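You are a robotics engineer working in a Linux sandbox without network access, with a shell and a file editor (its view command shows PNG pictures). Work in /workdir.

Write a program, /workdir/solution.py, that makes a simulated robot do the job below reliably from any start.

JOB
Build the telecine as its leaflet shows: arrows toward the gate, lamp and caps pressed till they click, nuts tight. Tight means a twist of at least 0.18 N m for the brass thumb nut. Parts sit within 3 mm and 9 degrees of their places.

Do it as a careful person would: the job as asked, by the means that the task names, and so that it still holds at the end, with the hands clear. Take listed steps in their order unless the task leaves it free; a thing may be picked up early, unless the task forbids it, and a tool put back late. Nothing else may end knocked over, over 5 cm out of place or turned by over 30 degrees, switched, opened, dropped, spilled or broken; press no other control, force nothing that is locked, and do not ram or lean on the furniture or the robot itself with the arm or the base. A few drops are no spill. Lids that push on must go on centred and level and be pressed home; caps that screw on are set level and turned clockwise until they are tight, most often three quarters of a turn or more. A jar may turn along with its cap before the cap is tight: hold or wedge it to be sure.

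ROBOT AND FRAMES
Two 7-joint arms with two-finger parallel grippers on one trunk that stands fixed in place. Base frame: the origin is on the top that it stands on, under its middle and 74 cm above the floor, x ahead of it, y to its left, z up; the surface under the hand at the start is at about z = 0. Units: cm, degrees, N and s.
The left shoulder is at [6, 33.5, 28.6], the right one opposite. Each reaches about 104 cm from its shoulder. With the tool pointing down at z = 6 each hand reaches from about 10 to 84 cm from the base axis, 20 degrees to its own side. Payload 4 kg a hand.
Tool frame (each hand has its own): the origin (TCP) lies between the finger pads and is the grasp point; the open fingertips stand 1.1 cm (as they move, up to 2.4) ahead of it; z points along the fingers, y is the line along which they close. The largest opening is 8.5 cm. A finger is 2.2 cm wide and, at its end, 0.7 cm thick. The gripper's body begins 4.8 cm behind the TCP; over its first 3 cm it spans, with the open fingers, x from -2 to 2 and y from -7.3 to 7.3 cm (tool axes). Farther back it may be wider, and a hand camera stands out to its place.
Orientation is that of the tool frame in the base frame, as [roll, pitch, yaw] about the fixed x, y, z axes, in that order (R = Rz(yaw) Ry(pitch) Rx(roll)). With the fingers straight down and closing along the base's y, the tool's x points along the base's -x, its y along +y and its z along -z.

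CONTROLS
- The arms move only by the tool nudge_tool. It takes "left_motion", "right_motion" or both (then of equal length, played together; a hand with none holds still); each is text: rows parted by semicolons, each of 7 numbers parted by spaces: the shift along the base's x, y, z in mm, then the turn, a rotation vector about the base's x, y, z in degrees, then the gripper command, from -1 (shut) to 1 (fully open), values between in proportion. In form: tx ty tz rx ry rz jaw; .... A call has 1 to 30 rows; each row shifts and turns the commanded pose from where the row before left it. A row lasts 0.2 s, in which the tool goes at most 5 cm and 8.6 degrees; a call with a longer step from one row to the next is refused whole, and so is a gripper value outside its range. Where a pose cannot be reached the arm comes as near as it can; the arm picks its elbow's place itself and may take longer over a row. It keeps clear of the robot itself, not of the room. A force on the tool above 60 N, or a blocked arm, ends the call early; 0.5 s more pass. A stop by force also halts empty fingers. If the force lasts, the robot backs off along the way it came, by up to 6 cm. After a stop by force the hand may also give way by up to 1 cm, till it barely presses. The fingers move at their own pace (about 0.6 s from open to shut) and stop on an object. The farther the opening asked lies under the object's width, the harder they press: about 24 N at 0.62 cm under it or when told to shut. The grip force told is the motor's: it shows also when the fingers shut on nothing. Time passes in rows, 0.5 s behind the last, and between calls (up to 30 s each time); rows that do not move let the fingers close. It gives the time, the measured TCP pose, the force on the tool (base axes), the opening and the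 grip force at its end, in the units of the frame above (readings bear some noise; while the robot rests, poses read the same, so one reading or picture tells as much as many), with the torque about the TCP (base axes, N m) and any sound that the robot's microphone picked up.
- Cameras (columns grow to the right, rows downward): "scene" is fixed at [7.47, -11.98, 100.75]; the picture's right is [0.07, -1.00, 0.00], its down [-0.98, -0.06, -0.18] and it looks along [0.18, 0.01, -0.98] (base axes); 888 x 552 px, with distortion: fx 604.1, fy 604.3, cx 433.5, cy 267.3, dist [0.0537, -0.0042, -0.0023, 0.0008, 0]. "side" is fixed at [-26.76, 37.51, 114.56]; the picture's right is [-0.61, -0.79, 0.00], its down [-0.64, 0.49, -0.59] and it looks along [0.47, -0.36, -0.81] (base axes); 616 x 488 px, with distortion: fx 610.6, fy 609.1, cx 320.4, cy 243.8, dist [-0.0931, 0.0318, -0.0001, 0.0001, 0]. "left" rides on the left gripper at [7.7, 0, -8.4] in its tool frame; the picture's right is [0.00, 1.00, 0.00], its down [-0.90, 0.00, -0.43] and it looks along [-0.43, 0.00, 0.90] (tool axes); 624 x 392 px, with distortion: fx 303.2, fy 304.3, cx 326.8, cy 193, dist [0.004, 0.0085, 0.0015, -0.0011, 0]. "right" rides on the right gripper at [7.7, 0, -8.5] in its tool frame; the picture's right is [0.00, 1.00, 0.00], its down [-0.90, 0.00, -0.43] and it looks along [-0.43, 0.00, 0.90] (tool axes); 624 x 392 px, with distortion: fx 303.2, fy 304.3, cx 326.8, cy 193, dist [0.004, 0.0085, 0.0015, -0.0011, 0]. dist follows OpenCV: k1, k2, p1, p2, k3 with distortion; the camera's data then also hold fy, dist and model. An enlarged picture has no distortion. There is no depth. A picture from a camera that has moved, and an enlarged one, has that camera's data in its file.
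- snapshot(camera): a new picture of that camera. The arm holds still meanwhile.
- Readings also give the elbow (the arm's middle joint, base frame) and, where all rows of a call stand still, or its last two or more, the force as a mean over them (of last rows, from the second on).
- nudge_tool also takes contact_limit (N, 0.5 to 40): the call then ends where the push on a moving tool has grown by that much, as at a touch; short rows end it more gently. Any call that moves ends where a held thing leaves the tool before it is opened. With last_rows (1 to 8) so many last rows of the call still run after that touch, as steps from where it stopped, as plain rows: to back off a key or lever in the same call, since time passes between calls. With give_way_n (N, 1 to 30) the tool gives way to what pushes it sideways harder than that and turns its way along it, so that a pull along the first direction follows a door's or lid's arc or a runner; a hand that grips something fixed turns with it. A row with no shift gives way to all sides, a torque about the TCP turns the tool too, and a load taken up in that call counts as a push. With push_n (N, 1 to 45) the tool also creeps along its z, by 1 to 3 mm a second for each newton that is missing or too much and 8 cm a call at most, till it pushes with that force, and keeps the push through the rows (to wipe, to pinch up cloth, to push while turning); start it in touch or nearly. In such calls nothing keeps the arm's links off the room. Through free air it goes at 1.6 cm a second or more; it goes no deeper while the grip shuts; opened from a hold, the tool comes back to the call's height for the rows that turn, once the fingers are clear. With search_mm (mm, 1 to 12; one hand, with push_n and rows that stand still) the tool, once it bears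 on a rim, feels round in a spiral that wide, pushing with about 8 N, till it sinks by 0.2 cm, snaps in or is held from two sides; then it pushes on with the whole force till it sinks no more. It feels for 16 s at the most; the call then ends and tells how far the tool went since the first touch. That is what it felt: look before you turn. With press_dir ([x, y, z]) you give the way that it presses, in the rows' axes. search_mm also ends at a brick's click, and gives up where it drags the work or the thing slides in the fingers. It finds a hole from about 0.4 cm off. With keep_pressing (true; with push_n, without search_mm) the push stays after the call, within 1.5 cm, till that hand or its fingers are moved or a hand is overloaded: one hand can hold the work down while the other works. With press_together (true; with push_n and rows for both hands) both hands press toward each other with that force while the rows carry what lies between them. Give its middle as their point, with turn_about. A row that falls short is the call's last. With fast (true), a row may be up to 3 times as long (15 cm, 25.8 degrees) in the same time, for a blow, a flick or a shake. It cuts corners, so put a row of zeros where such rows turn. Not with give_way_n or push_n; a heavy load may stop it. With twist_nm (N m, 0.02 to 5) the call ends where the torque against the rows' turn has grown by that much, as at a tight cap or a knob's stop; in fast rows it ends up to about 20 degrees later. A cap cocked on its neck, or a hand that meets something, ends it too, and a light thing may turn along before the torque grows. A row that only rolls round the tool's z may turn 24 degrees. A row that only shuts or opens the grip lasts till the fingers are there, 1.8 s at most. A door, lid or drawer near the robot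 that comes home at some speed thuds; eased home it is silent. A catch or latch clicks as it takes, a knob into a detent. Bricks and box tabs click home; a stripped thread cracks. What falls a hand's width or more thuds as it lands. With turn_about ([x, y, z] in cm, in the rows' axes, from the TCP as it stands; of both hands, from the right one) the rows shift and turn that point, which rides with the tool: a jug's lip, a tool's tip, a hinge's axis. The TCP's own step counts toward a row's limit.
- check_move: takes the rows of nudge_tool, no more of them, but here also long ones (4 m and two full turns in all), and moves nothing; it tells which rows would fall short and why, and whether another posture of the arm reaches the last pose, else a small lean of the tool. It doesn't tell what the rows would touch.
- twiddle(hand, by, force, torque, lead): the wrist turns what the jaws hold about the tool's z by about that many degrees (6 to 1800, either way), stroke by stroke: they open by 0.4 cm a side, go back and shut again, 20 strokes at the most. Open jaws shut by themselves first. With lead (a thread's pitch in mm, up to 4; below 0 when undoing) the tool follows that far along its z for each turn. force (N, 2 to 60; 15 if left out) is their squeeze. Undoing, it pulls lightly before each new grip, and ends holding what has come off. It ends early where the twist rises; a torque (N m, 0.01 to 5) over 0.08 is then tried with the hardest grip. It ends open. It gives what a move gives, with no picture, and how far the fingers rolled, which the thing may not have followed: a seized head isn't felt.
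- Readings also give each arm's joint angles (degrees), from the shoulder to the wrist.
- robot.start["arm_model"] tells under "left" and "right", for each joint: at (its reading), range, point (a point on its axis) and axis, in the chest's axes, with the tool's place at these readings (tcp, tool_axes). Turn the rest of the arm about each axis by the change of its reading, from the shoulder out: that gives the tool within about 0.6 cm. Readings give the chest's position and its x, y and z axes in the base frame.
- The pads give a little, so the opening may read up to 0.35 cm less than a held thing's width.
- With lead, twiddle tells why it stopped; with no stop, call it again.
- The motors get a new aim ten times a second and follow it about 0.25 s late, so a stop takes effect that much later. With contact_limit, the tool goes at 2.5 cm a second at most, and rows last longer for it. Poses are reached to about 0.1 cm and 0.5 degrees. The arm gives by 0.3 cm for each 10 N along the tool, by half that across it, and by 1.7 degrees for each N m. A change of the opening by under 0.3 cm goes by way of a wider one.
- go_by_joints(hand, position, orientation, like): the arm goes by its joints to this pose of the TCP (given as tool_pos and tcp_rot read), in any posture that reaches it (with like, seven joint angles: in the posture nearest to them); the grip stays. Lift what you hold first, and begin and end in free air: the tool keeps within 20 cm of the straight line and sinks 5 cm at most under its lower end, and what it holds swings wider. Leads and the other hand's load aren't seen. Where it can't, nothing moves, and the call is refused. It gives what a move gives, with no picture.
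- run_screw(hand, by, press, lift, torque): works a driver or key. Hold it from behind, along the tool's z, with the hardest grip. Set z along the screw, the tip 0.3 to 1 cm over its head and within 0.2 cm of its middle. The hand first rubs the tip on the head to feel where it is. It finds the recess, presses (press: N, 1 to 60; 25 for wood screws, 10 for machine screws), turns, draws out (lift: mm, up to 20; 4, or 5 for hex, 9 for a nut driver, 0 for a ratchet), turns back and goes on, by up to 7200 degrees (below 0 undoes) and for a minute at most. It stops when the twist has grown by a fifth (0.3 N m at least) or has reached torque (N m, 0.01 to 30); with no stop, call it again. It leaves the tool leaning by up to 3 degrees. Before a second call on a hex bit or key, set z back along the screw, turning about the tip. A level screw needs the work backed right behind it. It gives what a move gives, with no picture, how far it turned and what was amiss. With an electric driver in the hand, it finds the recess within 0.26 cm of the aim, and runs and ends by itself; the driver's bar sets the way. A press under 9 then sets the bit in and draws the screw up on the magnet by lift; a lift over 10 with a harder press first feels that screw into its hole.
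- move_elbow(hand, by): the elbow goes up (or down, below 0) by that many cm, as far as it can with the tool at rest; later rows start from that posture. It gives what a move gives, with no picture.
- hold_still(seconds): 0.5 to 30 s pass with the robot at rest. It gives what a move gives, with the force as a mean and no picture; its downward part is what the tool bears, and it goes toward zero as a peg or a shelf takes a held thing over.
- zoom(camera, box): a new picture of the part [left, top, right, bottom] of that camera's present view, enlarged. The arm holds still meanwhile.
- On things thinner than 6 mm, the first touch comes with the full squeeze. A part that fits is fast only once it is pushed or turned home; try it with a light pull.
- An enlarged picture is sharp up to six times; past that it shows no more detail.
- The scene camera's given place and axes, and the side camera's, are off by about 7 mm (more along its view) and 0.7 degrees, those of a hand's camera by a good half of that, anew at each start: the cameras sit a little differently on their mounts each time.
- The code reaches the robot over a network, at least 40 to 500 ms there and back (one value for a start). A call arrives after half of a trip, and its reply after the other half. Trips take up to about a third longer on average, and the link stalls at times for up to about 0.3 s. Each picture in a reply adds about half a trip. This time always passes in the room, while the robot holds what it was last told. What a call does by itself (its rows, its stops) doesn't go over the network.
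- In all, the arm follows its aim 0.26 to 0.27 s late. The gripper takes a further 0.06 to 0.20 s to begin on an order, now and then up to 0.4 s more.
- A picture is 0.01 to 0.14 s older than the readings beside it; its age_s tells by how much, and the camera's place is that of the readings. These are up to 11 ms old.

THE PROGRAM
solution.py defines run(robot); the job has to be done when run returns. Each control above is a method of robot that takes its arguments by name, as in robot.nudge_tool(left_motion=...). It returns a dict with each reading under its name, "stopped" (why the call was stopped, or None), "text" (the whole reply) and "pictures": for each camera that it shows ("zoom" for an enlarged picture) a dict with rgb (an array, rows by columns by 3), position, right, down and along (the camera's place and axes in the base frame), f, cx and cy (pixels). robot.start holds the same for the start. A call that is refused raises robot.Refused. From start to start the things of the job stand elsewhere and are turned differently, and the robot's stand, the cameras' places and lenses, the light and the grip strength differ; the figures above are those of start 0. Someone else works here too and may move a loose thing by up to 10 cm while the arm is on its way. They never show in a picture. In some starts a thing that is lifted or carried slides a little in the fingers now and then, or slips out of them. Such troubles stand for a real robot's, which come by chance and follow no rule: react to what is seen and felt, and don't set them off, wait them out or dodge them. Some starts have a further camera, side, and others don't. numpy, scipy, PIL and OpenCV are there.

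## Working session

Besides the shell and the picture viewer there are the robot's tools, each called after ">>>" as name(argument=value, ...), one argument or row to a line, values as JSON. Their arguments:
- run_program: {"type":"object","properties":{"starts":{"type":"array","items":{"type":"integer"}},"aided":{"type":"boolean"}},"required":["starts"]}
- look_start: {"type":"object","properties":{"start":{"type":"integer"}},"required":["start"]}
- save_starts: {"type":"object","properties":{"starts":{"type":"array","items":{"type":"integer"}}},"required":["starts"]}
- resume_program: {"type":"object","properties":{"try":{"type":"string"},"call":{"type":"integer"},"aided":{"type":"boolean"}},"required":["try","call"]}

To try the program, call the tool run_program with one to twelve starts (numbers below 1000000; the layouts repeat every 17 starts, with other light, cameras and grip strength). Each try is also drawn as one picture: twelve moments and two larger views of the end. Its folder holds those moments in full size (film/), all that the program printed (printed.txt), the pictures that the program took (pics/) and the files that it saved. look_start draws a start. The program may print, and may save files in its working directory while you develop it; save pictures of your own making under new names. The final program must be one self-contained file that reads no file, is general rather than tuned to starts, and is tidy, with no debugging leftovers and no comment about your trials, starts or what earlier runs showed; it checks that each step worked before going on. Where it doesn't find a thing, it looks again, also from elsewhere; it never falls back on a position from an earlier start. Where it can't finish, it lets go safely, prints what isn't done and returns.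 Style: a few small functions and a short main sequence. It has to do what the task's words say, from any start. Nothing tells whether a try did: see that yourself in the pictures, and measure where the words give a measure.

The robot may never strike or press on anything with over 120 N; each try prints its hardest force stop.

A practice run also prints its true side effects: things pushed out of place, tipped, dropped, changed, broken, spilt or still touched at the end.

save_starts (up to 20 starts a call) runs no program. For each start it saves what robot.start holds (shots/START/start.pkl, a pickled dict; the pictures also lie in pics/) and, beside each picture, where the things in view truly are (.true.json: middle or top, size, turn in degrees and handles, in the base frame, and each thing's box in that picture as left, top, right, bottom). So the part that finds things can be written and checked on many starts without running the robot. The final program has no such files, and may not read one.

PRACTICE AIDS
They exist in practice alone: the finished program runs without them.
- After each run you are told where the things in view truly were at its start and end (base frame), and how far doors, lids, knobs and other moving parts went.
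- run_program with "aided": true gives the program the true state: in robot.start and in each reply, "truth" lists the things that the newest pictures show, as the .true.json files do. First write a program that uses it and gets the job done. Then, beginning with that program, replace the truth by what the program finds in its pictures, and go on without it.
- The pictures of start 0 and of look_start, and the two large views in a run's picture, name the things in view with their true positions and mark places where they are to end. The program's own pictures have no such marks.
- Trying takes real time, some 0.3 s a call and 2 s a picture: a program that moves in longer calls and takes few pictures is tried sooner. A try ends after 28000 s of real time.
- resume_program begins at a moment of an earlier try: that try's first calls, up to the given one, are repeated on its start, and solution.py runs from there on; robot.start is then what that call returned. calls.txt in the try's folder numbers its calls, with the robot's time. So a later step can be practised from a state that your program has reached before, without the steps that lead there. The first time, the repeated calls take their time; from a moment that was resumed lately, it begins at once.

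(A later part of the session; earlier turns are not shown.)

```bash
cd /workdir && ls && wc -l src/*.py && cat src/e_plan.py
```

```text
build.sh
dev
pics
runs
shots
solution.py
src
src_012
src_020
src_021
src_027
src_mid
start0
view
  217 src/a_models.py
  300 src/b_vision.py
  125 src/c_room.py
  179 src/d_hand.py
  261 src/e_plan.py
  392 src/f_work.py
   62 src/z_debug.py
 1536 total
# ---------------------------------------------------------------- planning

HOVER = 15.0        # height of the TCP between places
PLAY = 1.1          # how much wider than a part the fingers open
YAWS = range(0, 360, 15)
TILTS = (0, 10, -10, 20, -20, 30, -30, 40, -40, 50, -50, 60)
SKEWS = (0, 8, -8, 15, -15, 22, -22, 30, -30)


def above(pose):
    """Where the tool waits over a pose; a tilted one also draws back."""
    rise = max(HOVER - pose[Z, 3], 0)
    return shift(*-0.6 * rise * pose[:2, Z], rise) @ pose


def tilt_cost(tilt):
    return 50 * (1 - np.cos(np.radians(tilt))) + 20 * abs(np.sin(np.radians(tilt)))


def lookout(hand, bearing):
    """A pose high over the table, at a bearing from the shoulder that counts outward."""
    return shift(*hand.shoulder[:2], 45) @ turn(Z, hand.side * bearing) @ shift(x=32) @ tool(90 * hand.side)


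def parked(hand):
    return lookout(hand, 25)


def waypoints(hand, goal):
    """Poses by which a hand may get round what stands between it and the goal."""
    halfway = placed((hand.pose + goal)[:3, 3] / 2, hand.frames((hand.joints + hand.posture(goal)) / 2)[1])
    yield from (shift(z=rise) @ halfway for rise in (0, 8, 16))
    yield from (lookout(hand, bearing) for bearing in (0, -30, 30))
    for pose in (hand.pose, goal):
        yield placed((*pose[:2, 3], 30), pose)
        yield shift(*pose[:2, 3], 43) @ tool(bearing_of(pose[:3, X]))
        yield lookout(hand, hand.side * bearing_of(pose[:3, 3] - hand.shoulder))


def grips(part, tilt, skews):
    """Tool poses in the part's frame that grip it at that tilt, each with a way to set it down and with its skew.

    A part that is not upright can be set down with the tool tilted the other way, which turns it by a quarter.
    Only one that keeps the same side up may be gripped askew.
    """
    kind, up = part.kind, part.pose[Z, :3]
    frames = [turn(Z, angle) for angle in kind.grips]
    for frame, roll in product(frames + [frames[0] @ turn(Y, angle) for angle in (90, -90)], range(0, 360, 90)):
        closing, rest = frame[:3, X], (frame @ turn(X, roll)).T
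        if abs(closing @ up) > 0.5 or kind.uprightness(rest) < kind.uprightness(part.pose) - 0.8:
            continue
        sideways = unit(np.cross(up, closing))
        grip = placed((0, 0, 0), np.c_[sideways, closing, np.cross(sideways, closing)]) @ turn(Y, tilt)
        if (rest @ grip)[Z, Z] < -0.45:
            tip, turning = 0.7 * grip[:3, Z], rest[Z, :3] @ up < 0.999
            for way_up in (unit(up - closing * (closing @ up)), rest[Z, :3]):
                spread = 1.3 * abs(closing @ up) + 1.1 * abs(grip[:3, X] @ way_up) - kind.extent(way_up) / 2
                clearance = 0.1 if turning and kind.round else kind.tip if way_up[Z] > 0.9 else 0.25
                tip += way_up * (max(spread + clearance, -1 if way_up[Z] > 0.9 else -0.7) - tip @ way_up)
            grip = placed(tip, grip) @ shift(z=-fingertip(kind.extent(closing)))
            for skew in [0] if turning or kind.round and abs(up[Z]) > 0.9 else skews:
                yield nudged(TOP, np.r_[0, 0, 0, skew * up]) @ grip, rest, skew


def bite(kind, grip):
    """How far the fingertips reach beyond the nearest point at which they touch the part."""
    closing, points = grip[:3, Y], kind.edges[:, :3]
    touched = points[points @ closing > max(points @ closing) - 0.1]
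    if kind.round and abs(closing[Z]) < 0.7:
        touched = touched * UP
    return fingertip(kind.extent(closing)) - min(moved(inv(grip), touched)[:, Z])


def ways_to_take(part, skews=(0,), care=1.0, haste=1):
    """All the grips on a part with their costs and ways to set it down, the cheapest first.

    Care weighs against a tilted tool and haste against leaving the part other than upright.
    """
    def cost(tilt, grip, rest, skew):
        askew = abs(skew) + 30 * abs((part.pose @ grip)[Z, Y]) + 3 * abs(grip[Y, Y]) * (not part.kind.round)
        return care * tilt_cost(tilt) + askew + 50 * haste * (1 - part.kind.uprightness(rest))

    return sorted(((cost(tilt, *way), *way[:2]) for tilt in TILTS for way in grips(part, tilt, skews)),
                  key=itemgetter(0))


class Planner:
    """Judges poses of one hand among the things on the table, while the other arm is at those joint angles."""

    def __init__(self, table, hand, other, joints, without=None):
        self.table, self.hand, self.solids, self.costs = table, hand, table.solids(without), {}
        self.robot = np.r_[TRUNK, other.column, other.body(joints, 8.5)]

    def gaps(self, joints, opening):
        """The distances of the arm from small things, from the robot itself and from large things."""
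        balls = self.hand.body(joints, opening)
        fore = balls[:-5]
        return (np.minimum(self.table.gaps(fore, self.solids), fore[:, Z] - 1.3 * fore[:, 3] + 0.5),
                np.r_[apart(balls, self.robot), apart(fore, self.hand.column)], self.table.headroom(fore))

    def cost(self, pose, opening):
        """How awkward it is to come down to the pose from above; infinite where that can't be done."""
        key = (opening, *(pose.round(2) + 0).flat)
        if key not in self.costs:
            postures = list(map(self.hand.posture, np.linspace(pose, above(pose), 4 if pose[Z, 3] < HOVER else 1)))
            if (any(joints is None for joints in postures) or np.ptp(postures, axis=0).max() > 70
                    or any(near(above(pose), bad, 1, 5) for bad in self.hand.refused)):
                self.costs[key] = np.inf
            else:
                outside = -self.table.room_at(moved(pose, [(0, 0, -WRIST)]))[0]
                stretch = norm(pose[:2, 3] - self.hand.shoulder[:2]) - 48
                self.costs[key] = (max(self.strain(joints, opening) for joints in postures)
                                   + np.clip(outside / 2, 0, 6) + max(stretch / 4, 0))
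        return self.costs[key]

    def strain(self, joints, opening):
        small, robot, large = self.gaps(joints, opening)
        if small.min() < 0.1 or robot.min() < 0.4 or large.min() < -2.5:
            return np.inf
        return (0.4 * np.exp(-small / 0.6).sum() + 8 / (robot.min() - 0.39) + 24 * np.exp(-large.min() / 1.3)
                + 2 * np.sum((joints / JOINT_LIMITS) ** 8) + abs(joints - self.hand.joints)[-1] / 150)

    def approach(self, pose, width):
        """The cost of coming down around a part of that width, and the opening for it, narrow only if it must be."""
        cost = self.cost(pose, width + PLAY)
        return (cost, width + PLAY) if cost < np.inf else (self.cost(pose, width + 0.4) + 40, width + 0.5)

    def end_on(self, lying):
        """The cost of coming at a part that lies on its side from the end that belongs on top."""
        return min(self.cost(shift(*lying[:2, 3], 3.5) @ tool(bearing_of(-tilt * lying[:3, Z]), tilt), 5)
                   for tilt in (40, -40))

    def best(self, poses, opening, extras=0):
        """The cost of the least awkward pose, with its index."""
        costs = np.add([self.cost(pose, opening) for pose in poses], extras)
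        return costs.min(), costs.argmin()

    def route(self, goal, barred):
        """The poses by which the arm best swings to the goal, the first of them not a barred one; none if it can't."""
        def least_gaps(joints):
            return [gaps.min() for gaps in self.gaps(joints, max(hand.width, 3))]

        def toll(start, end):
            joints = np.linspace(postures[start], postures[end], 20)
            gaps = np.min(list(map(least_gaps, joints)), 0) + 0.5
            if any(gaps < needed) or start == 0 and any(near(stops[end], bad, 1, 3) for bad in barred):
                return np.inf
            return 1 + np.ptp(joints, axis=0).max() / 400 + 5 * sum(np.expm1(wanted - gaps).clip(0))

        hand = self.hand
        stops = [hand.pose, goal, *(pose for pose in waypoints(hand, goal)
                                    if hand.posture(pose) is not None and not near(pose, hand.pose, 1, 3))]
        postures = [hand.joints, *map(hand.posture, stops[1:])]
        wanted, needed = np.minimum([(2.5, 3, 2.5), (1, 1, 0)], np.minimum(*map(least_gaps, postures[:2])))
        needed[-1] -= np.inf if self.table.deck is None else 1.5    # till it is found, the deck passes for tall
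        if toll(0, 1) < 2:
            return [goal]
        tolls = squareform([toll(*leg) for leg in combinations(range(len(stops)), 2)])
        _, onward = shortest_path(tolls, indices=1, return_predecessors=True)
        route, index = [], 0
        while (index := onward[index]) >= 0:
            route.append(stops[index])
        return route


class Cell:
    """The robot at its table. One hand works at a time while the other is parked."""

    def __init__(self, robot):
        self.robot, self.table, self.scene = robot, Table(), Camera(robot, 'scene')
        self.hands = [Hand(robot, 'left'), Hand(robot, 'right')]
        self.working = self.hands[0]
        self.deck_views = []        # the hand, its pose and its picture for each view by which the deck was measured
        for picture in robot.start['pictures'].values():
            self.table.take_in(View(picture, np.eye(4)))

    def other(self, hand):
        return self.hands[hand is self.hands[0]]

    def planner(self, hand, without=None):
        other = self.other(hand)
        return Planner(self.table, hand, other, other.posture(parked(other)), without)

    def change_cost(self, hand):
        return 2 * (hand is not self.working) + 2 * (not hand.calibrated) if hand.usable else np.inf

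    def swing(self, hand, goal):
        other, barred = self.other(hand), []
        while len(barred) < 4 and (route := Planner(self.table, hand, other, other.joints).route(goal, barred)):
            try:
                for pose in route:
                    hand.swing(pose)
                return
            except self.robot.Refused:
                barred.append(pose)
        hand.refused.append(goal)
        raise Setback(f'the {hand.name} arm found no way')

    def park(self, hand):
        if not near(hand.pose, parked(hand), 1, 3):
            self.swing(hand, parked(hand))

    def travel(self, hand, goal):
        self.park(self.other(hand))
        self.working = hand
        self.swing(hand, goal)

    def reach(self, poses_at, opening, without=None):
        """The best hand and the best of the poses that poses_at(yaw, tilt) gives."""
        best = (np.inf, None, None)
        for tilt, hand in product(TILTS, self.hands):
            extra = tilt_cost(tilt) + self.change_cost(hand)
            if extra < best[0]:
                poses = [poses_at(yaw, tilt) for yaw in YAWS]
                cost, index = self.planner(hand, without).best(poses, opening)
                best = min(best, (cost + extra, hand, poses[index]), key=itemgetter(0))
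        if best[1] is None:
            raise Setback('no hand reaches the place')
        return best[1:]

    def carry(self, planners, part, ways, goals_for):
        """The cheapest of those ways to take a part somewhere: cost, hand, grip and goal.

        goals_for(rest) gives the poses to choose from and what each of them costs afterwards.
        """
        best = (np.inf, None, None, None)
        for (cost, grip, rest), hand in product(ways, self.hands):
            width, cost = part.kind.extent(grip[:3, Y]), cost + self.change_cost(hand)
            cost += planners[hand].approach(part.pose @ grip, width)[0] if cost < best[0] else 0
            if cost < best[0]:
                goals, afterwards = goals_for(rest)
                more, index = planners[hand].best([goal @ grip for goal in goals], width + 0.8, afterwards)
                best = min(best, (cost + more, hand, grip, goals[index]), key=itemgetter(0))
        return best

    def plan(self, part, seat, stopovers):
        """Hand and grip for a part, and the pose to set it down in first where it can't go straight to its seat."""
        def to_seat(thing):
            return self.carry(planners, thing, ways_to_take(thing), lambda _: (self.table.seat_poses(kind, seat), 0))

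        def at_place(rest):
            return (goals := kind.resting(place, rest)), list(map(to_stand_up, goals))

        def to_stand_up(pose):
            return 0 if abs(pose[Z, Z]) > 0.9 else min(200, *(planner.end_on(pose) for planner in planners.values()))

        planners = {hand: self.planner(hand, part) for hand in self.hands}
        kind, best = part.kind, (np.inf,)
        if part.pose[Z, Z] > 0.999 and part.at[Z] < DECK[Z]:
            best = (*to_seat(part)[:3], None)
        ways = ways_to_take(part, SKEWS, care=0.15, haste=1 + stopovers)
        for place in self.table.free_places(self.hands, part) if best[0] > 22 else ():
            cost, hand, grip, goal = self.carry(planners, part, ways, at_place)
            if cost < np.inf:
                standing = replace(part, pose=goal if goal[Z, Z] > 0.9 else kind.resting(place, TOP)[0])
                best = min(best, (0.5 * cost + to_seat(standing)[0], hand, grip, goal), key=itemgetter(0))
        if best[0] == np.inf:
            raise Setback(f'no hand can take the {kind.name}')
        return best[1:]
```

```bash
cd /workdir && cat src/f_work.py src/d_hand.py
```

```text
# ---------------------------------------------------------------- looking

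WORKPLACE = 70.0    # how far from the deck its parts are looked for
DECK_POINTS = np.array(list(product(np.arange(-13.5, 14, 0.5), np.arange(-8, 8.5, 0.5), [DECK[Z] + 1.2])))


def look_around(cell):
    """Snapshots of the table from the scene camera and from ever new places of the hands, with their cameras."""
    yield cell.scene, cell.scene.snapshot()
    for bearing, hand in product((25, -15, 55, -50, 85), [cell.working, cell.other(cell.working)]):
        try:
            cell.travel(hand, lookout(hand, bearing))
        except Setback:
            continue
        for camera in (hand, cell.scene):
            yield camera, camera.snapshot()


def find_deck(cell):
    for camera, view in look_around(cell):
        for guess in spot_decks(view):
            deck, _, share = fit_deck([camera.zoom(view, guess[:3, 3], 17)], guess, camera_freedom=(0, 0, 1, 0, 0, 0))
            if share > 0.35:
                cell.table.deck = deck
                cell.table.take_in(view)
                return
    raise Setback('the base of the telecine is not to be seen')


def lose_deck(cell):
    cell.deck_views = []
    raise Setback('the deck is not where it was')


def calibrate(cell, hand):
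    """Finds how the hand's camera truly sits, and where the deck truly is, from views of the deck; gives these."""
    table, planner, stands, views = cell.table, cell.planner(hand), [], []
    toward = bearing_of(table.deck[:3, 3] - hand.shoulder)
    for along, yaw in ((-7, -90), (7, -45), (-7, 0), (7, 45), (0, 90)):
        poses = [shift(*moved(table.deck, (along, 0, 20))) @ tool(toward + yaw + more, tilt)
                 for tilt in (0, 30, -30) for more in (0, 20, -20)]
        stands += islice((pose for pose in poses if planner.cost(pose, 8.5) < np.inf), 1)
    if len(stands) < 3:
        hand.usable = False
        raise Setback(f'the {hand.name} hand cannot look at the deck')
    for pose in stands:
        cell.travel(hand, pose)
        views.append(hand.snapshot())
    fits = [fit_deck([view], table.deck, reach) for view in views[:2] for reach in (1.5, 3)]
    fits += [fit_deck([view], guess) for view in views for guess in spot_decks(view)[:1]]
    deck, fix, share = fit_deck(views, max(fits, key=itemgetter(2))[0], 1.6, camera_freedom=(0.5,) * 6)
    if share < 0.3:
        lose_deck(cell)
    table.deck, hand.fix, hand.calibrated = deck, hand.fix @ fix, True
    for view in views:
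        view.pose = view.pose @ fix
    return [(hand, pose, view) for pose, view in zip(stands, views)]


def calibrate_scene(cell):
    """Corrects the scene camera by the deck, and maps the table anew with it."""
    scene, table = cell.scene, cell.table
    view = scene.zoom(scene.snapshot(), table.deck[:3, 3], 18)
    for guess in spot_decks(view)[:1]:
        if near(guess, table.deck, 5, 5) and not scene.calibrated:
            rough = inv(view.pose) @ table.deck @ inv(guess) @ view.pose
            view.pose = view.pose @ rough
            scene.fix = rough @ fit_deck([view], table.deck, freedom=FIXED, camera_freedom=(0.7,) * 6)[1]
            scene.calibrated = True
    table.forget()
    table.take_in(scene.snapshot())


def survey(cell):
    """Finds the deck, calibrates the cameras on it and maps the table."""
    for hand in sorted(cell.hands, key=lambda hand: -hand.side * hand.pose[Y, 3]):
        cell.park(hand)
    find_deck(cell)
    hand = max(cell.hands, key=lambda hand: (hand.usable, -abs(norm(cell.table.deck[:2, 3] - hand.shoulder[:2]) - 40)))
    views = calibrate(cell, hand)
    cell.park(hand)
    calibrate_scene(cell)
    cell.deck_views = views


def follow_deck(cell, view):
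    """Measures the deck anew in a hand's picture."""
    deck, _, share = fit_deck([view], cell.table.deck, 0.6)
    if share < 0.15:
        lose_deck(cell)
    cell.table.deck = deck


def hover(cell, hand, pose, opening):
    """Brings a hand over a pose and makes sure that it can come down to it with that opening."""
    if not hand.calibrated:
        calibrate(cell, hand)
    cell.travel(hand, above(pose))
    if opening != hand.opening:
        hand.open(opening)
    if not hand.can_reach(pose):
        hand.refused.append(above(pose))
        raise Setback(f'the {hand.name} hand does not reach down there')


def places_on_table(table, kind, views, tried):
    """Where the views, one after the other, show things that may be a part of that kind, the likeliest first."""
    def doubt(thing):
        return 0 if thing.kind else abs(thing.width - 0.2 - min(kind.size[:2])) + abs(np.log(thing.shade / kind.shade))

    def likely(thing):
        return (thing.colour == kind.colour and thing.kind in (None, kind) and near(thing.pose, table.deck, WORKPLACE)
                and (kind.colour != 'plain' or doubt(thing) < 2.35)
                and all(norm(thing.at - place) > 2.5 for place in tried))

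    for _, view in views:
        table.take_in(view)
        while things := list(filter(likely, table.things)):
            tried.append(min(things, key=doubt).at)
            yield tried[-1]


def places_on_deck(cell, kind):
    """The roller tops where such a part is due, then the places on the bare deck that have changed the most."""
    table, points, differences = cell.table, moved(cell.table.deck, DECK_POINTS), []
    for seat in kind.seats:
        if seat[Z] > max(FLOORS) and (kind, seat) not in table.seated:
            yield table.seat_pose(seat)[:3, 3]
    for hand, pose, before in cell.deck_views:
        cell.travel(hand, pose)
        differences.append(difference(before, hand.snapshot(), points))
    change = np.ma.median(np.ma.array(differences), 0).filled(0).clip(0, 0.6)
    change *= table.gaps(np.c_[points, 0 * change], table.solids()) > 0.3
    blur = np.exp(-cdist(points, points, 'sqeuclidean'))
    for _ in range(4):
        place = points[np.argmax(blur @ change)]
        change[norm(points - place, axis=1) < 3] = 0
        yield place


def close_look(cell, kind, place, heading, spread):
    """Fits a part of that kind to a picture from over the place, with the camera toward about that heading."""
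    table = cell.table
    try:
        hand, pose = cell.reach(lambda yaw, tilt: above(shift(*place) @ tool(heading + spread * yaw / 360, tilt)), 5)
    except Setback:
        return None
    hover(cell, hand, pose, 5)
    view = hand.snapshot()
    table.clear(place, 5)
    table.take_in(view)
    place = min((thing.at for thing in table.things if thing.colour == kind.colour and norm(thing.at - place) < 3),
                key=lambda at: norm(at - place), default=place)
    if sampled(view.colours[0], view.pixels(place + np.insert(ring(1), Z, 0, 1))).all():
        return None
    fit = recognise(hand.zoom(view, place, 4.6 if kind in table.dropped else 3.8), kind, place, table.dropped)
    return None if fit and any(near(fit.pose, table.seat_pose(seat), 1.2) for _, seat in table.seated) else fit


def inspect(cell, kind, place):
    """The part of that kind that lies at the place, or None; one that may have fallen gets up to three looks."""
    fits = [close_look(cell, kind, place, 0, 360)]
    heading, sure = bearing_of(cell.working.pose[:3, X]), CLEAR if place[Z] < DECK[Z] else 0.9
    for aside in (60, -120):
        if kind in cell.table.dropped and not any(fit and fit.share > sure for fit in fits):
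            fits.append(close_look(cell, kind, place, heading + aside, 60))
    return cell.table.add(kind, best_of(filter(None, fits)).pose) if any(fits) else None


def find_part(cell, kind, views, known=()):
    """A part of that kind on the table, other than at the known places, or else on the deck; None if there is none."""
    places = chain(places_on_table(cell.table, kind, views, list(known)), places_on_deck(cell, kind))
    return next(filter(None, (inspect(cell, kind, place) for place in places)), None)


def measure(hand, kind, poses, reach, freedom=STANDING):
    """Fits a part that should be at about one of those poses under the hand."""
    return fit_part(hand.zoom(hand.snapshot(), poses[0][:3, 3], 3.4), kind, poses, reach, freedom)


def sits(hand, kind, goal):
    """Tells whether the part under the hand is in its seat, and not beside it or on the rim of its socket."""
    view = hand.zoom(hand.snapshot(), goal[:3, 3], 3.4)
    down, on_rim = (fit_part(view, kind, [shift(z=height) @ goal], 0.5) for height in (0, 0.8))
    return (down.merit > 0 and near(down.pose, goal, 0.45)
            and (kind.round or kind.fastening or on_rim.merit < down.merit + 1))


def check_grip(hand):
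    """Measures how far the part has slid down between the fingers."""
    before = hand.pose @ hand.seen
    fit = measure(hand, hand.part.kind, [shift(z=-slide) @ before for slide in (0, 0.3, 0.6, 0.9)], 0, SLIDING)
    if fit.share < FAINT:
        raise Setback(f'the {hand.part.kind.name} has shifted in the fingers')
    if (slide := before[Z, 3] - fit.pose[Z, 3]) > 0.12:
        hand.grip, hand.seen = shift(z=slide) @ hand.grip, inv(hand.pose) @ fit.pose


# ---------------------------------------------------------------- handling

def pick_up(cell, hand, part, grip):
    kind, width = part.kind, part.kind.extent(grip[:3, Y])
    _, opening = cell.planner(hand, part).approach(part.pose @ grip, width)
    hover(cell, hand, part.pose @ grip, opening)
    fit = measure(hand, kind, [part.pose], 1)
    if fit.share < FAINT or not near(fit.pose, part.pose, 0.6, 20):
        raise Setback(f'the {kind.name} is not where it was')
    pose = fit.pose @ grip
    if hand.move(pose, contact_limit=6) and not near(hand.pose, pose, 0.6, 5):
        hand.refused.append(above(pose))
        raise Setback(f'the fingers met something on their way to the {kind.name}')
    hand.open(0)
    held = inv(hand.pose) @ fit.pose
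    held[Y, 3] = 0
    gripped = (width if kind.round else min(kind.size)) - 0.45 < hand.width < width + 0.45
    if not gripped or part.at[Z] > DECK[Z] and hand.move(shift(z=1) @ hand.pose, contact_limit=10):
        hand.open(opening)
        raise Setback(f'the fingers missed the {kind.name}')
    hand.part, hand.grip = part, inv(held)
    hand.seen = inv(hand.pose) @ measure(hand, kind, [hand.held_pose()], 0.3).pose
    cell.table.things.remove(part)
    hand.move(above(hand.aim))


def lift(hand):
    hand.move(shift(z=np.clip(HOVER - hand.pose[Z, 3], 0, 4 if hand.part else 2.5)) @ hand.pose)
    hand.move(above(hand.aim))


def let_go(hand):
    hand.part = None
    hand.open(hand.width + 0.8)
    lift(hand)


def bring(cell, hand, goals):
    """Carries the held part over the handiest of those poses; gives its index."""
    cost, index = cell.planner(hand).best([goal @ hand.grip for goal in goals], round(hand.width + 0.8, 1))
    if cost == np.inf:
        raise Setback(f'the {hand.name} hand cannot set the {hand.part.kind.name} down as it holds it')
    hover(cell, hand, goals[index] @ hand.grip, 0)
    return index


def put_down(cell, hand, goals):
    kind, goal = hand.part.kind, goals[bring(cell, hand, goals)]
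    hand.move(shift(z=0.6) @ goal @ hand.grip, contact_limit=4)
    hand.push(3, 1.2)
    let_go(hand)
    cell.table.add(kind, goal)


def push_in(hand, seat):
    """Pushes the held part down into its seat, feeling for the way if it sticks; tells whether it got there."""
    proud = {'screw': 0.85, 'click': 0.45}.get(hand.part.kind.fastening, 0.3)

    def to_go():
        return hand.held_pose()[Z, 3] - seat[Z]

    hand.clicked = False
    hand.push(7, to_go())
    if to_go() > proud:
        hand.push(8, 0, search_mm=3)
        hand.push(7, to_go())
    if to_go() > proud:
        hand.wiggle(7)
    return to_go() < proud


def insert(cell, hand, seat):
    """Sets the held part on its post or in its socket, lets go of it and checks that it sits there."""
    table, kind = cell.table, hand.part.kind
    index = bring(cell, hand, table.seat_poses(kind, seat))
    follow_deck(cell, hand.snapshot())
    goal = table.seat_poses(kind, seat)[index]
    for height in (1.2, 0.5):
        check_grip(hand)
        if hand.move(shift(z=kind.depth + height) @ goal @ hand.grip, contact_limit=5):
            raise Setback(f'the {kind.name} met something on its way to its seat')
    hand.settle(shift(z=kind.depth + 0.2) @ goal @ hand.grip)
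    if not push_in(hand, seat):
        raise Setback(f'the {kind.name} does not go home')
    let_go(hand)
    if not sits(hand, kind, goal):
        hand.lost = kind
        raise Setback(f'the {kind.name} does not sit in its seat')


def deliver(cell, kind, seat):
    """Fetches a part to its seat, setting it down on the way where it has to be turned or gripped anew."""
    for stopovers in range(6):
        part = find_part(cell, kind, look_around(cell))
        if part is None:
            raise Setback(f'no {kind.name} is to be seen')
        if any(near(part.pose, goal, 0.5, 9) and sits(cell.working, kind, goal)
               for goal in cell.table.seat_poses(kind, seat)):
            return cell.table.things.remove(part)
        hand, grip, stopover = cell.plan(part, seat, stopovers)
        pick_up(cell, hand, part, grip)
        if stopover is None:
            return insert(cell, hand, seat)
        put_down(cell, hand, kind.resting(stopover[:3, 3], stopover, yaws=(0, 10, -10)))
    raise Setback(f'found no good grip on the {kind.name}')


def press_home(cell, kind, seat):
    """Presses on a seated part with the shut fingertips; tells whether it has clicked."""
    clicked = cell.working.clicked
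    top = cell.table.seat_pose(seat)[:3, 3] + (0, 0, kind.size[Z] / 2 + 0.8)
    hand, pose = cell.reach(lambda yaw, tilt: shift(*top) @ tool(yaw, tilt) @ shift(np.sign(tilt), 0, -fingertip(0)), 0)
    hover(cell, hand, pose, 0)
    hand.clicked = clicked
    hand.move(pose, contact_limit=5)
    for newtons in (15, 35):
        hand.push(newtons, 1)
        if hand.clicked:
            break
    hand.move(above(hand.pose))
    hand.open(5)
    return hand.clicked


def tighten(cell, kind, seat):
    """Turns a nut down its thread; tells whether the twist has got well over what is asked."""
    width = kind.size[X]
    for height, torque in ((0.5, 0.25), (0.25, 0.25), (0.1, 0.25), (0.05, 0.25), (0.05, 0.21)):
        tip = cell.table.seat_pose(seat)[:3, 3] + (0, 0, height + kind.tip - kind.size[Z] / 2)
        hand, pose = cell.reach(lambda yaw, _: shift(*tip) @ tool(yaw) @ shift(z=-fingertip(width)), width + PLAY, seat)
        hover(cell, hand, pose, width + PLAY)
        if hand.move(shift(z=0.3) @ pose, contact_limit=5):
            break
        hand.settle(pose)
        tight = hand.twiddle(1440, torque)
        hand.move(above(hand.pose))
        if tight:
            return True
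    return False


# ---------------------------------------------------------------- the job

def get_ready(cell):
    """Clears up after a setback: lifts the hand, puts down what it holds and looks for what has been lost."""
    table, hand = cell.table, cell.working
    if hand.pose[Z, 3] < HOVER - 1 or hand.lost:
        lift(hand)
    if not cell.deck_views:
        survey(cell)
    if hand.part:
        kind, held = hand.part.kind, hand.held_pose()
        rest = max([TOP, BOTTOM, *kind.fallen()], key=lambda rest: rest[Z, :3] @ held[Z, :3])
        table.dropped.add(kind)
        put_down(cell, hand, [goal for place in table.free_places(cell.hands) for goal in kind.resting(place, rest)])
    if hand.lost:
        kind, hand.lost = hand.lost, None
        table.dropped.add(kind)
        hand.open(8.5)
        views = chain([(hand, hand.snapshot())], islice(look_around(cell), 3))
        find_part(cell, kind, views, [thing.at for thing in table.things if thing.colour == kind.colour])


def install(cell, kind, seat):
    """Gets one part seated and fastened."""
    if (kind, seat) not in cell.table.seated:
        deliver(cell, kind, seat)
        cell.table.seated.append((kind, seat))
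    if kind.fastening and not {'screw': tighten, 'click': press_home}[kind.fastening](cell, kind, seat):
        cell.table.seated.pop()
        cell.working.lost = kind
        raise Setback(f'the {kind.name} is not fast')


def persist(cell, step, tries):
    """Does a step, and tries it again after a setback; tells whether it has worked."""
    while tries > 0:
        try:
            get_ready(cell)
            step()
            return True
        except (Setback, cell.robot.Refused) as setback:
            print(f'Setback: {setback}.')
            tries -= 0.4 if cell.working.lost else 1
    return False


def run(robot):
    cell = Cell(robot)
    to_do = [(kind, seat) for kind in LEAFLET for seat in kind.seats]
    while to_do and persist(cell, lambda: install(cell, *to_do[0]), 10):
        to_do.pop(0)
    persist(cell, lambda: cell.park(cell.working), 3)
    print(f'Not fitted: {", ".join(kind.name for kind, _ in to_do)}.' if to_do else 'The telecine is built.')
# ---------------------------------------------------------------- the robot

UPPER_ARM, FOREARM, WRIST = 42.08, 31.43, 30.95
JOINT_LIMITS = np.array([170, 120, 170, 143.5, 170, 112, 168])
TRUNK = np.r_[np.linspace((-0.5, 0, 10, 2.5), (-16, 0, 70, 2.5), 16), [(0, 0, 2, 6.3), (-13, 0, 80, 13)],
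              [(x, y, 9.5, 1.8) for x in range(-8, 7, 2) for y in (-1.5, 1.5)]]     # as balls: x, y, z, radius


def tool(yaw, tilt=0):
    """Fingers down with the camera toward yaw, then tilted so that the camera comes over them."""
    return turn(Z, yaw) @ turn(X, 180) @ turn(Y, tilt)


def fingertip(opening):
    """How far the fingertips stand ahead of the TCP."""
    return np.sqrt(5.7 ** 2 - (opening / 2 - 0.6) ** 2) - 3.3


@cache
def gripper(opening):
    """Balls (x, y, z and radius in the tool frame) that fill the hand."""
    half, tip = opening / 2, fingertip(opening)
    side = [(x * (1.1 - r), half + r, tip - back, r) for x in (-1, 0, 1)
            for back, r in ((0.38, 0.38), (1.1, 0.42), (2, 0.6), (3, 0.68))]
    side += [(0, half + 1.55, tip - 4.7, 1.5), (0, half / 2 + 3.1, -4.6, 1.8), (0, 4.5, -7, 2), (0, 1.5, -7, 2.3),
             (5, 2.5, -16, 2.8)]
    middle = [(7.8, 0, -10, 2.1), (5, 0, -11.5, 1.6), (0, 0, -11.5, 4), *((0, 0, -z, 4.8) for z in (17, 22, 27))]
    return np.r_[side, np.multiply(side, (1, -1, 1, 1)), middle]


def apart(balls, others):
    """How far each ball is from the others."""
    return (cdist(balls[:, :3], others[:, :3]) - others[:, 3]).min(1) - balls[:, 3]


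class Camera:
    """A camera with the correction of its given pose."""

    def __init__(self, robot, name):
        self.robot, self.name, self.fix, self.calibrated = robot, name, np.eye(4), False

    def snapshot(self):
        return View(self.robot.snapshot(camera=self.name)['pictures'][self.name], self.fix)

    def zoom(self, whole, point, radius):
        """An enlarged picture of a place that the snapshot shows."""
        half = np.minimum(whole.scale(point) * radius * whole.size / whole.size[1], whole.size / 2)
        middle = np.clip(whole.pixels(point), half, whole.size - half)
        box = [round(value) for value in (*middle - half, *middle + half)]
        return View(self.robot.zoom(camera=self.name, box=box)['pictures']['zoom'], self.fix, whole.gain)


class Hand(Camera):
    """One arm with its gripper and camera."""

    def __init__(self, robot, name):
        super().__init__(robot, name)
        self.side = 1 if name == 'left' else -1
        self.shoulder = np.add(robot.start['chest position'], [*robot.start['arm_model'][name]['point'][0][:2], 0])
        self.column = np.r_[[(*self.shoulder[:2], z, 5.5) for z in range(0, 24, 2)], [(*self.shoulder, 7)]]
        self.read(robot.start)
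        self.aim = self.pose        # the pose last commanded
        self.opening = 8.5          # the opening last commanded
        self.part = None            # the thing in the fingers
        self.grip = None            # the tool's pose in the frame of that thing
        self.seen = None            # that thing's pose in the tool's frame as the camera has seen it
        self.lost = None            # the kind of a part that has slipped out and is still to be looked for
        self.clicked = False
        self.usable = True
        self.refused = []           # poses above the work that turned out to be out of reach

    def read(self, reply):
        rotation = Rotation.from_euler('xyz', reply[self.name + '_tcp_rot'], degrees=True)
        self.pose = placed(reply[self.name + '_tool_pos'], rotation.as_matrix())
        self.joints = np.array(reply[self.name + '_joint angles'])
        self.width = reply[self.name + '_grip_width']
        for sound in re.findall('snap|click|pop', str(reply.get('heard'))):
            self.clicked = sound != 'pop'
        return reply

    def posture(self, pose):
        """The joint angles that give the pose with the elbow up, or None."""
        wrist = moved(pose, (0, 0, -WRIST)) - self.shoulder
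        if not 24 < norm(wrist) < 72:
            return None
        elbow = np.arccos((wrist @ wrist - UPPER_ARM ** 2 - FOREARM ** 2) / (2 * UPPER_ARM * FOREARM))
        lean = np.arccos(wrist[Z] / norm(wrist)) - np.arcsin(FOREARM * np.sin(elbow) / norm(wrist))
        swing, lean, elbow = np.degrees([np.arctan2(wrist[Y], wrist[X]), lean, elbow])
        rest = turn(Y, -lean - elbow) @ turn(Z, -swing) @ pose
        sign = 1 if rest[X, Z] > -0.5 * abs(rest[Y, Z]) else -1
        roll, spin = np.degrees(np.arctan2(*sign * np.array([(rest[Y, Z], -rest[Z, Y]), (rest[X, Z], rest[Z, X])])))
        bend = sign * np.degrees(np.arccos(min(rest[Z, Z], 1)))
        joints = np.array([-self.side * swing, lean, 0, elbow, self.side * roll, bend, self.side * spin])
        return joints if np.all(abs(joints) < JOINT_LIMITS) else None

    def frames(self, joints):
        """The poses of the elbow and of the tool at these joint angles."""
        q = joints * [-self.side, 1, self.side, 1, self.side, 1, self.side]
        elbow = shift(*self.shoulder) @ turn(Z, q[0]) @ turn(Y, q[1]) @ shift(z=UPPER_ARM)
        wrist = elbow @ turn(Z, q[2]) @ turn(Y, q[3]) @ shift(z=FOREARM)
        return elbow, wrist @ turn(Z, q[4]) @ turn(Y, q[5]) @ turn(Z, q[6] + 180) @ shift(z=WRIST)

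    def body(self, joints, opening):
        """Balls that fill the hand and the arm at these joint angles."""
        elbow, pose = self.frames(joints)
        hand = gripper(round(opening, 1))
        arm = np.r_[np.linspace(moved(pose, (0, 0, -WRIST)), elbow[:3, 3], 6),
                    np.linspace(elbow[:3, 3], self.shoulder, 8)[1:5]]
        return np.r_[np.c_[moved(pose, hand[:, :3]), hand[:, 3]], np.c_[arm, np.full(len(arm), 5.5)]]

    def motion(self, changes):
        jaw = min(self.opening / 4.25 - 1, 1)
        rows = (' '.join(f'{value:.4f}' for value in (*10 * row[:3], *row[3:], jaw)) for row in changes)
        return {self.name + '_motion': '; '.join(rows)}

    def can_reach(self, pose):
        reply = self.robot.check_move(**self.motion([change_between(self.aim, pose) / 6] * 6))
        return 'fall short' not in reply['text']

    def rows(self, changes, **options):
        reply = self.read(self.robot.nudge_tool(**self.motion(changes), **options))
        if reply['stopped'] or 'push_n' in options:
            self.aim = self.pose
        self.check_hold()
        return reply['stopped']

    def move(self, pose, step=2.5, **options):
        """Goes straight to the pose; tells why it was stopped on the way, if it was."""
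        change, self.aim = change_between(self.aim, pose), pose
        count = min(30, int(max(norm(change[:3]) / step, norm(change[3:]) / 8)) + 1)
        return self.rows([change / count] * count, **options)

    def settle(self, pose):
        """Comes down on a pose again and again till it is met closely."""
        for _ in range(6):
            self.move(pose)
            if norm(self.pose[:2, 3] - pose[:2, 3]) < 0.05:
                return
            self.move(shift(z=0.15) @ pose)

    def swing(self, pose):
        """Goes to the pose by the joints."""
        joints = self.posture(pose)
        angles = Rotation.from_matrix(pose[:3, :3]).as_euler('xyz', degrees=True)
        reply = self.read(self.robot.go_by_joints(hand=self.name, position=pose[:3, 3].tolist(),
                                                  orientation=angles.tolist(), like=joints.tolist()))
        self.aim = self.pose if reply['stopped'] else pose
        self.check_hold()
        if not near(self.pose, pose, 1, 3):
            raise Setback(f'the {self.name} arm did not arrive')

    def open(self, opening):
        self.opening = opening
        self.rows([np.zeros(6)])

    def push(self, newtons, cm, **options):
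        """Creeps down with that force for as long as that distance takes."""
        self.rows([np.zeros(6)] * min(30, 4 + int(6 * cm)), push_n=newtons, press_dir=[0, 0, -1], **options)

    def wiggle(self, newtons):
        """Turns the held part to and fro about its axis while pushing it down."""
        self.rows([np.eye(6)[5] * step for step in [1.5] * 7 + [-1.5] * 14 + [1.5] * 7], push_n=newtons,
                  press_dir=[0, 0, -1], turn_about=(self.held_pose() - self.pose)[:3, 3].tolist())

    def twiddle(self, degrees, torque):
        """Screws down what is between the fingers; tells whether the twist has reached that torque."""
        reply = self.read(self.robot.twiddle(hand=self.name, by=degrees, lead=1, torque=torque))
        self.aim, self.opening = self.pose, self.width
        return 'torque asked' in reply['text']

    def check_hold(self):
        if self.part and self.width < 0.8:
            self.part, self.lost = None, self.part.kind
            raise Setback(f'the {self.lost.name} has slipped out')

    def held_pose(self):
        return self.pose @ inv(self.grip)
```

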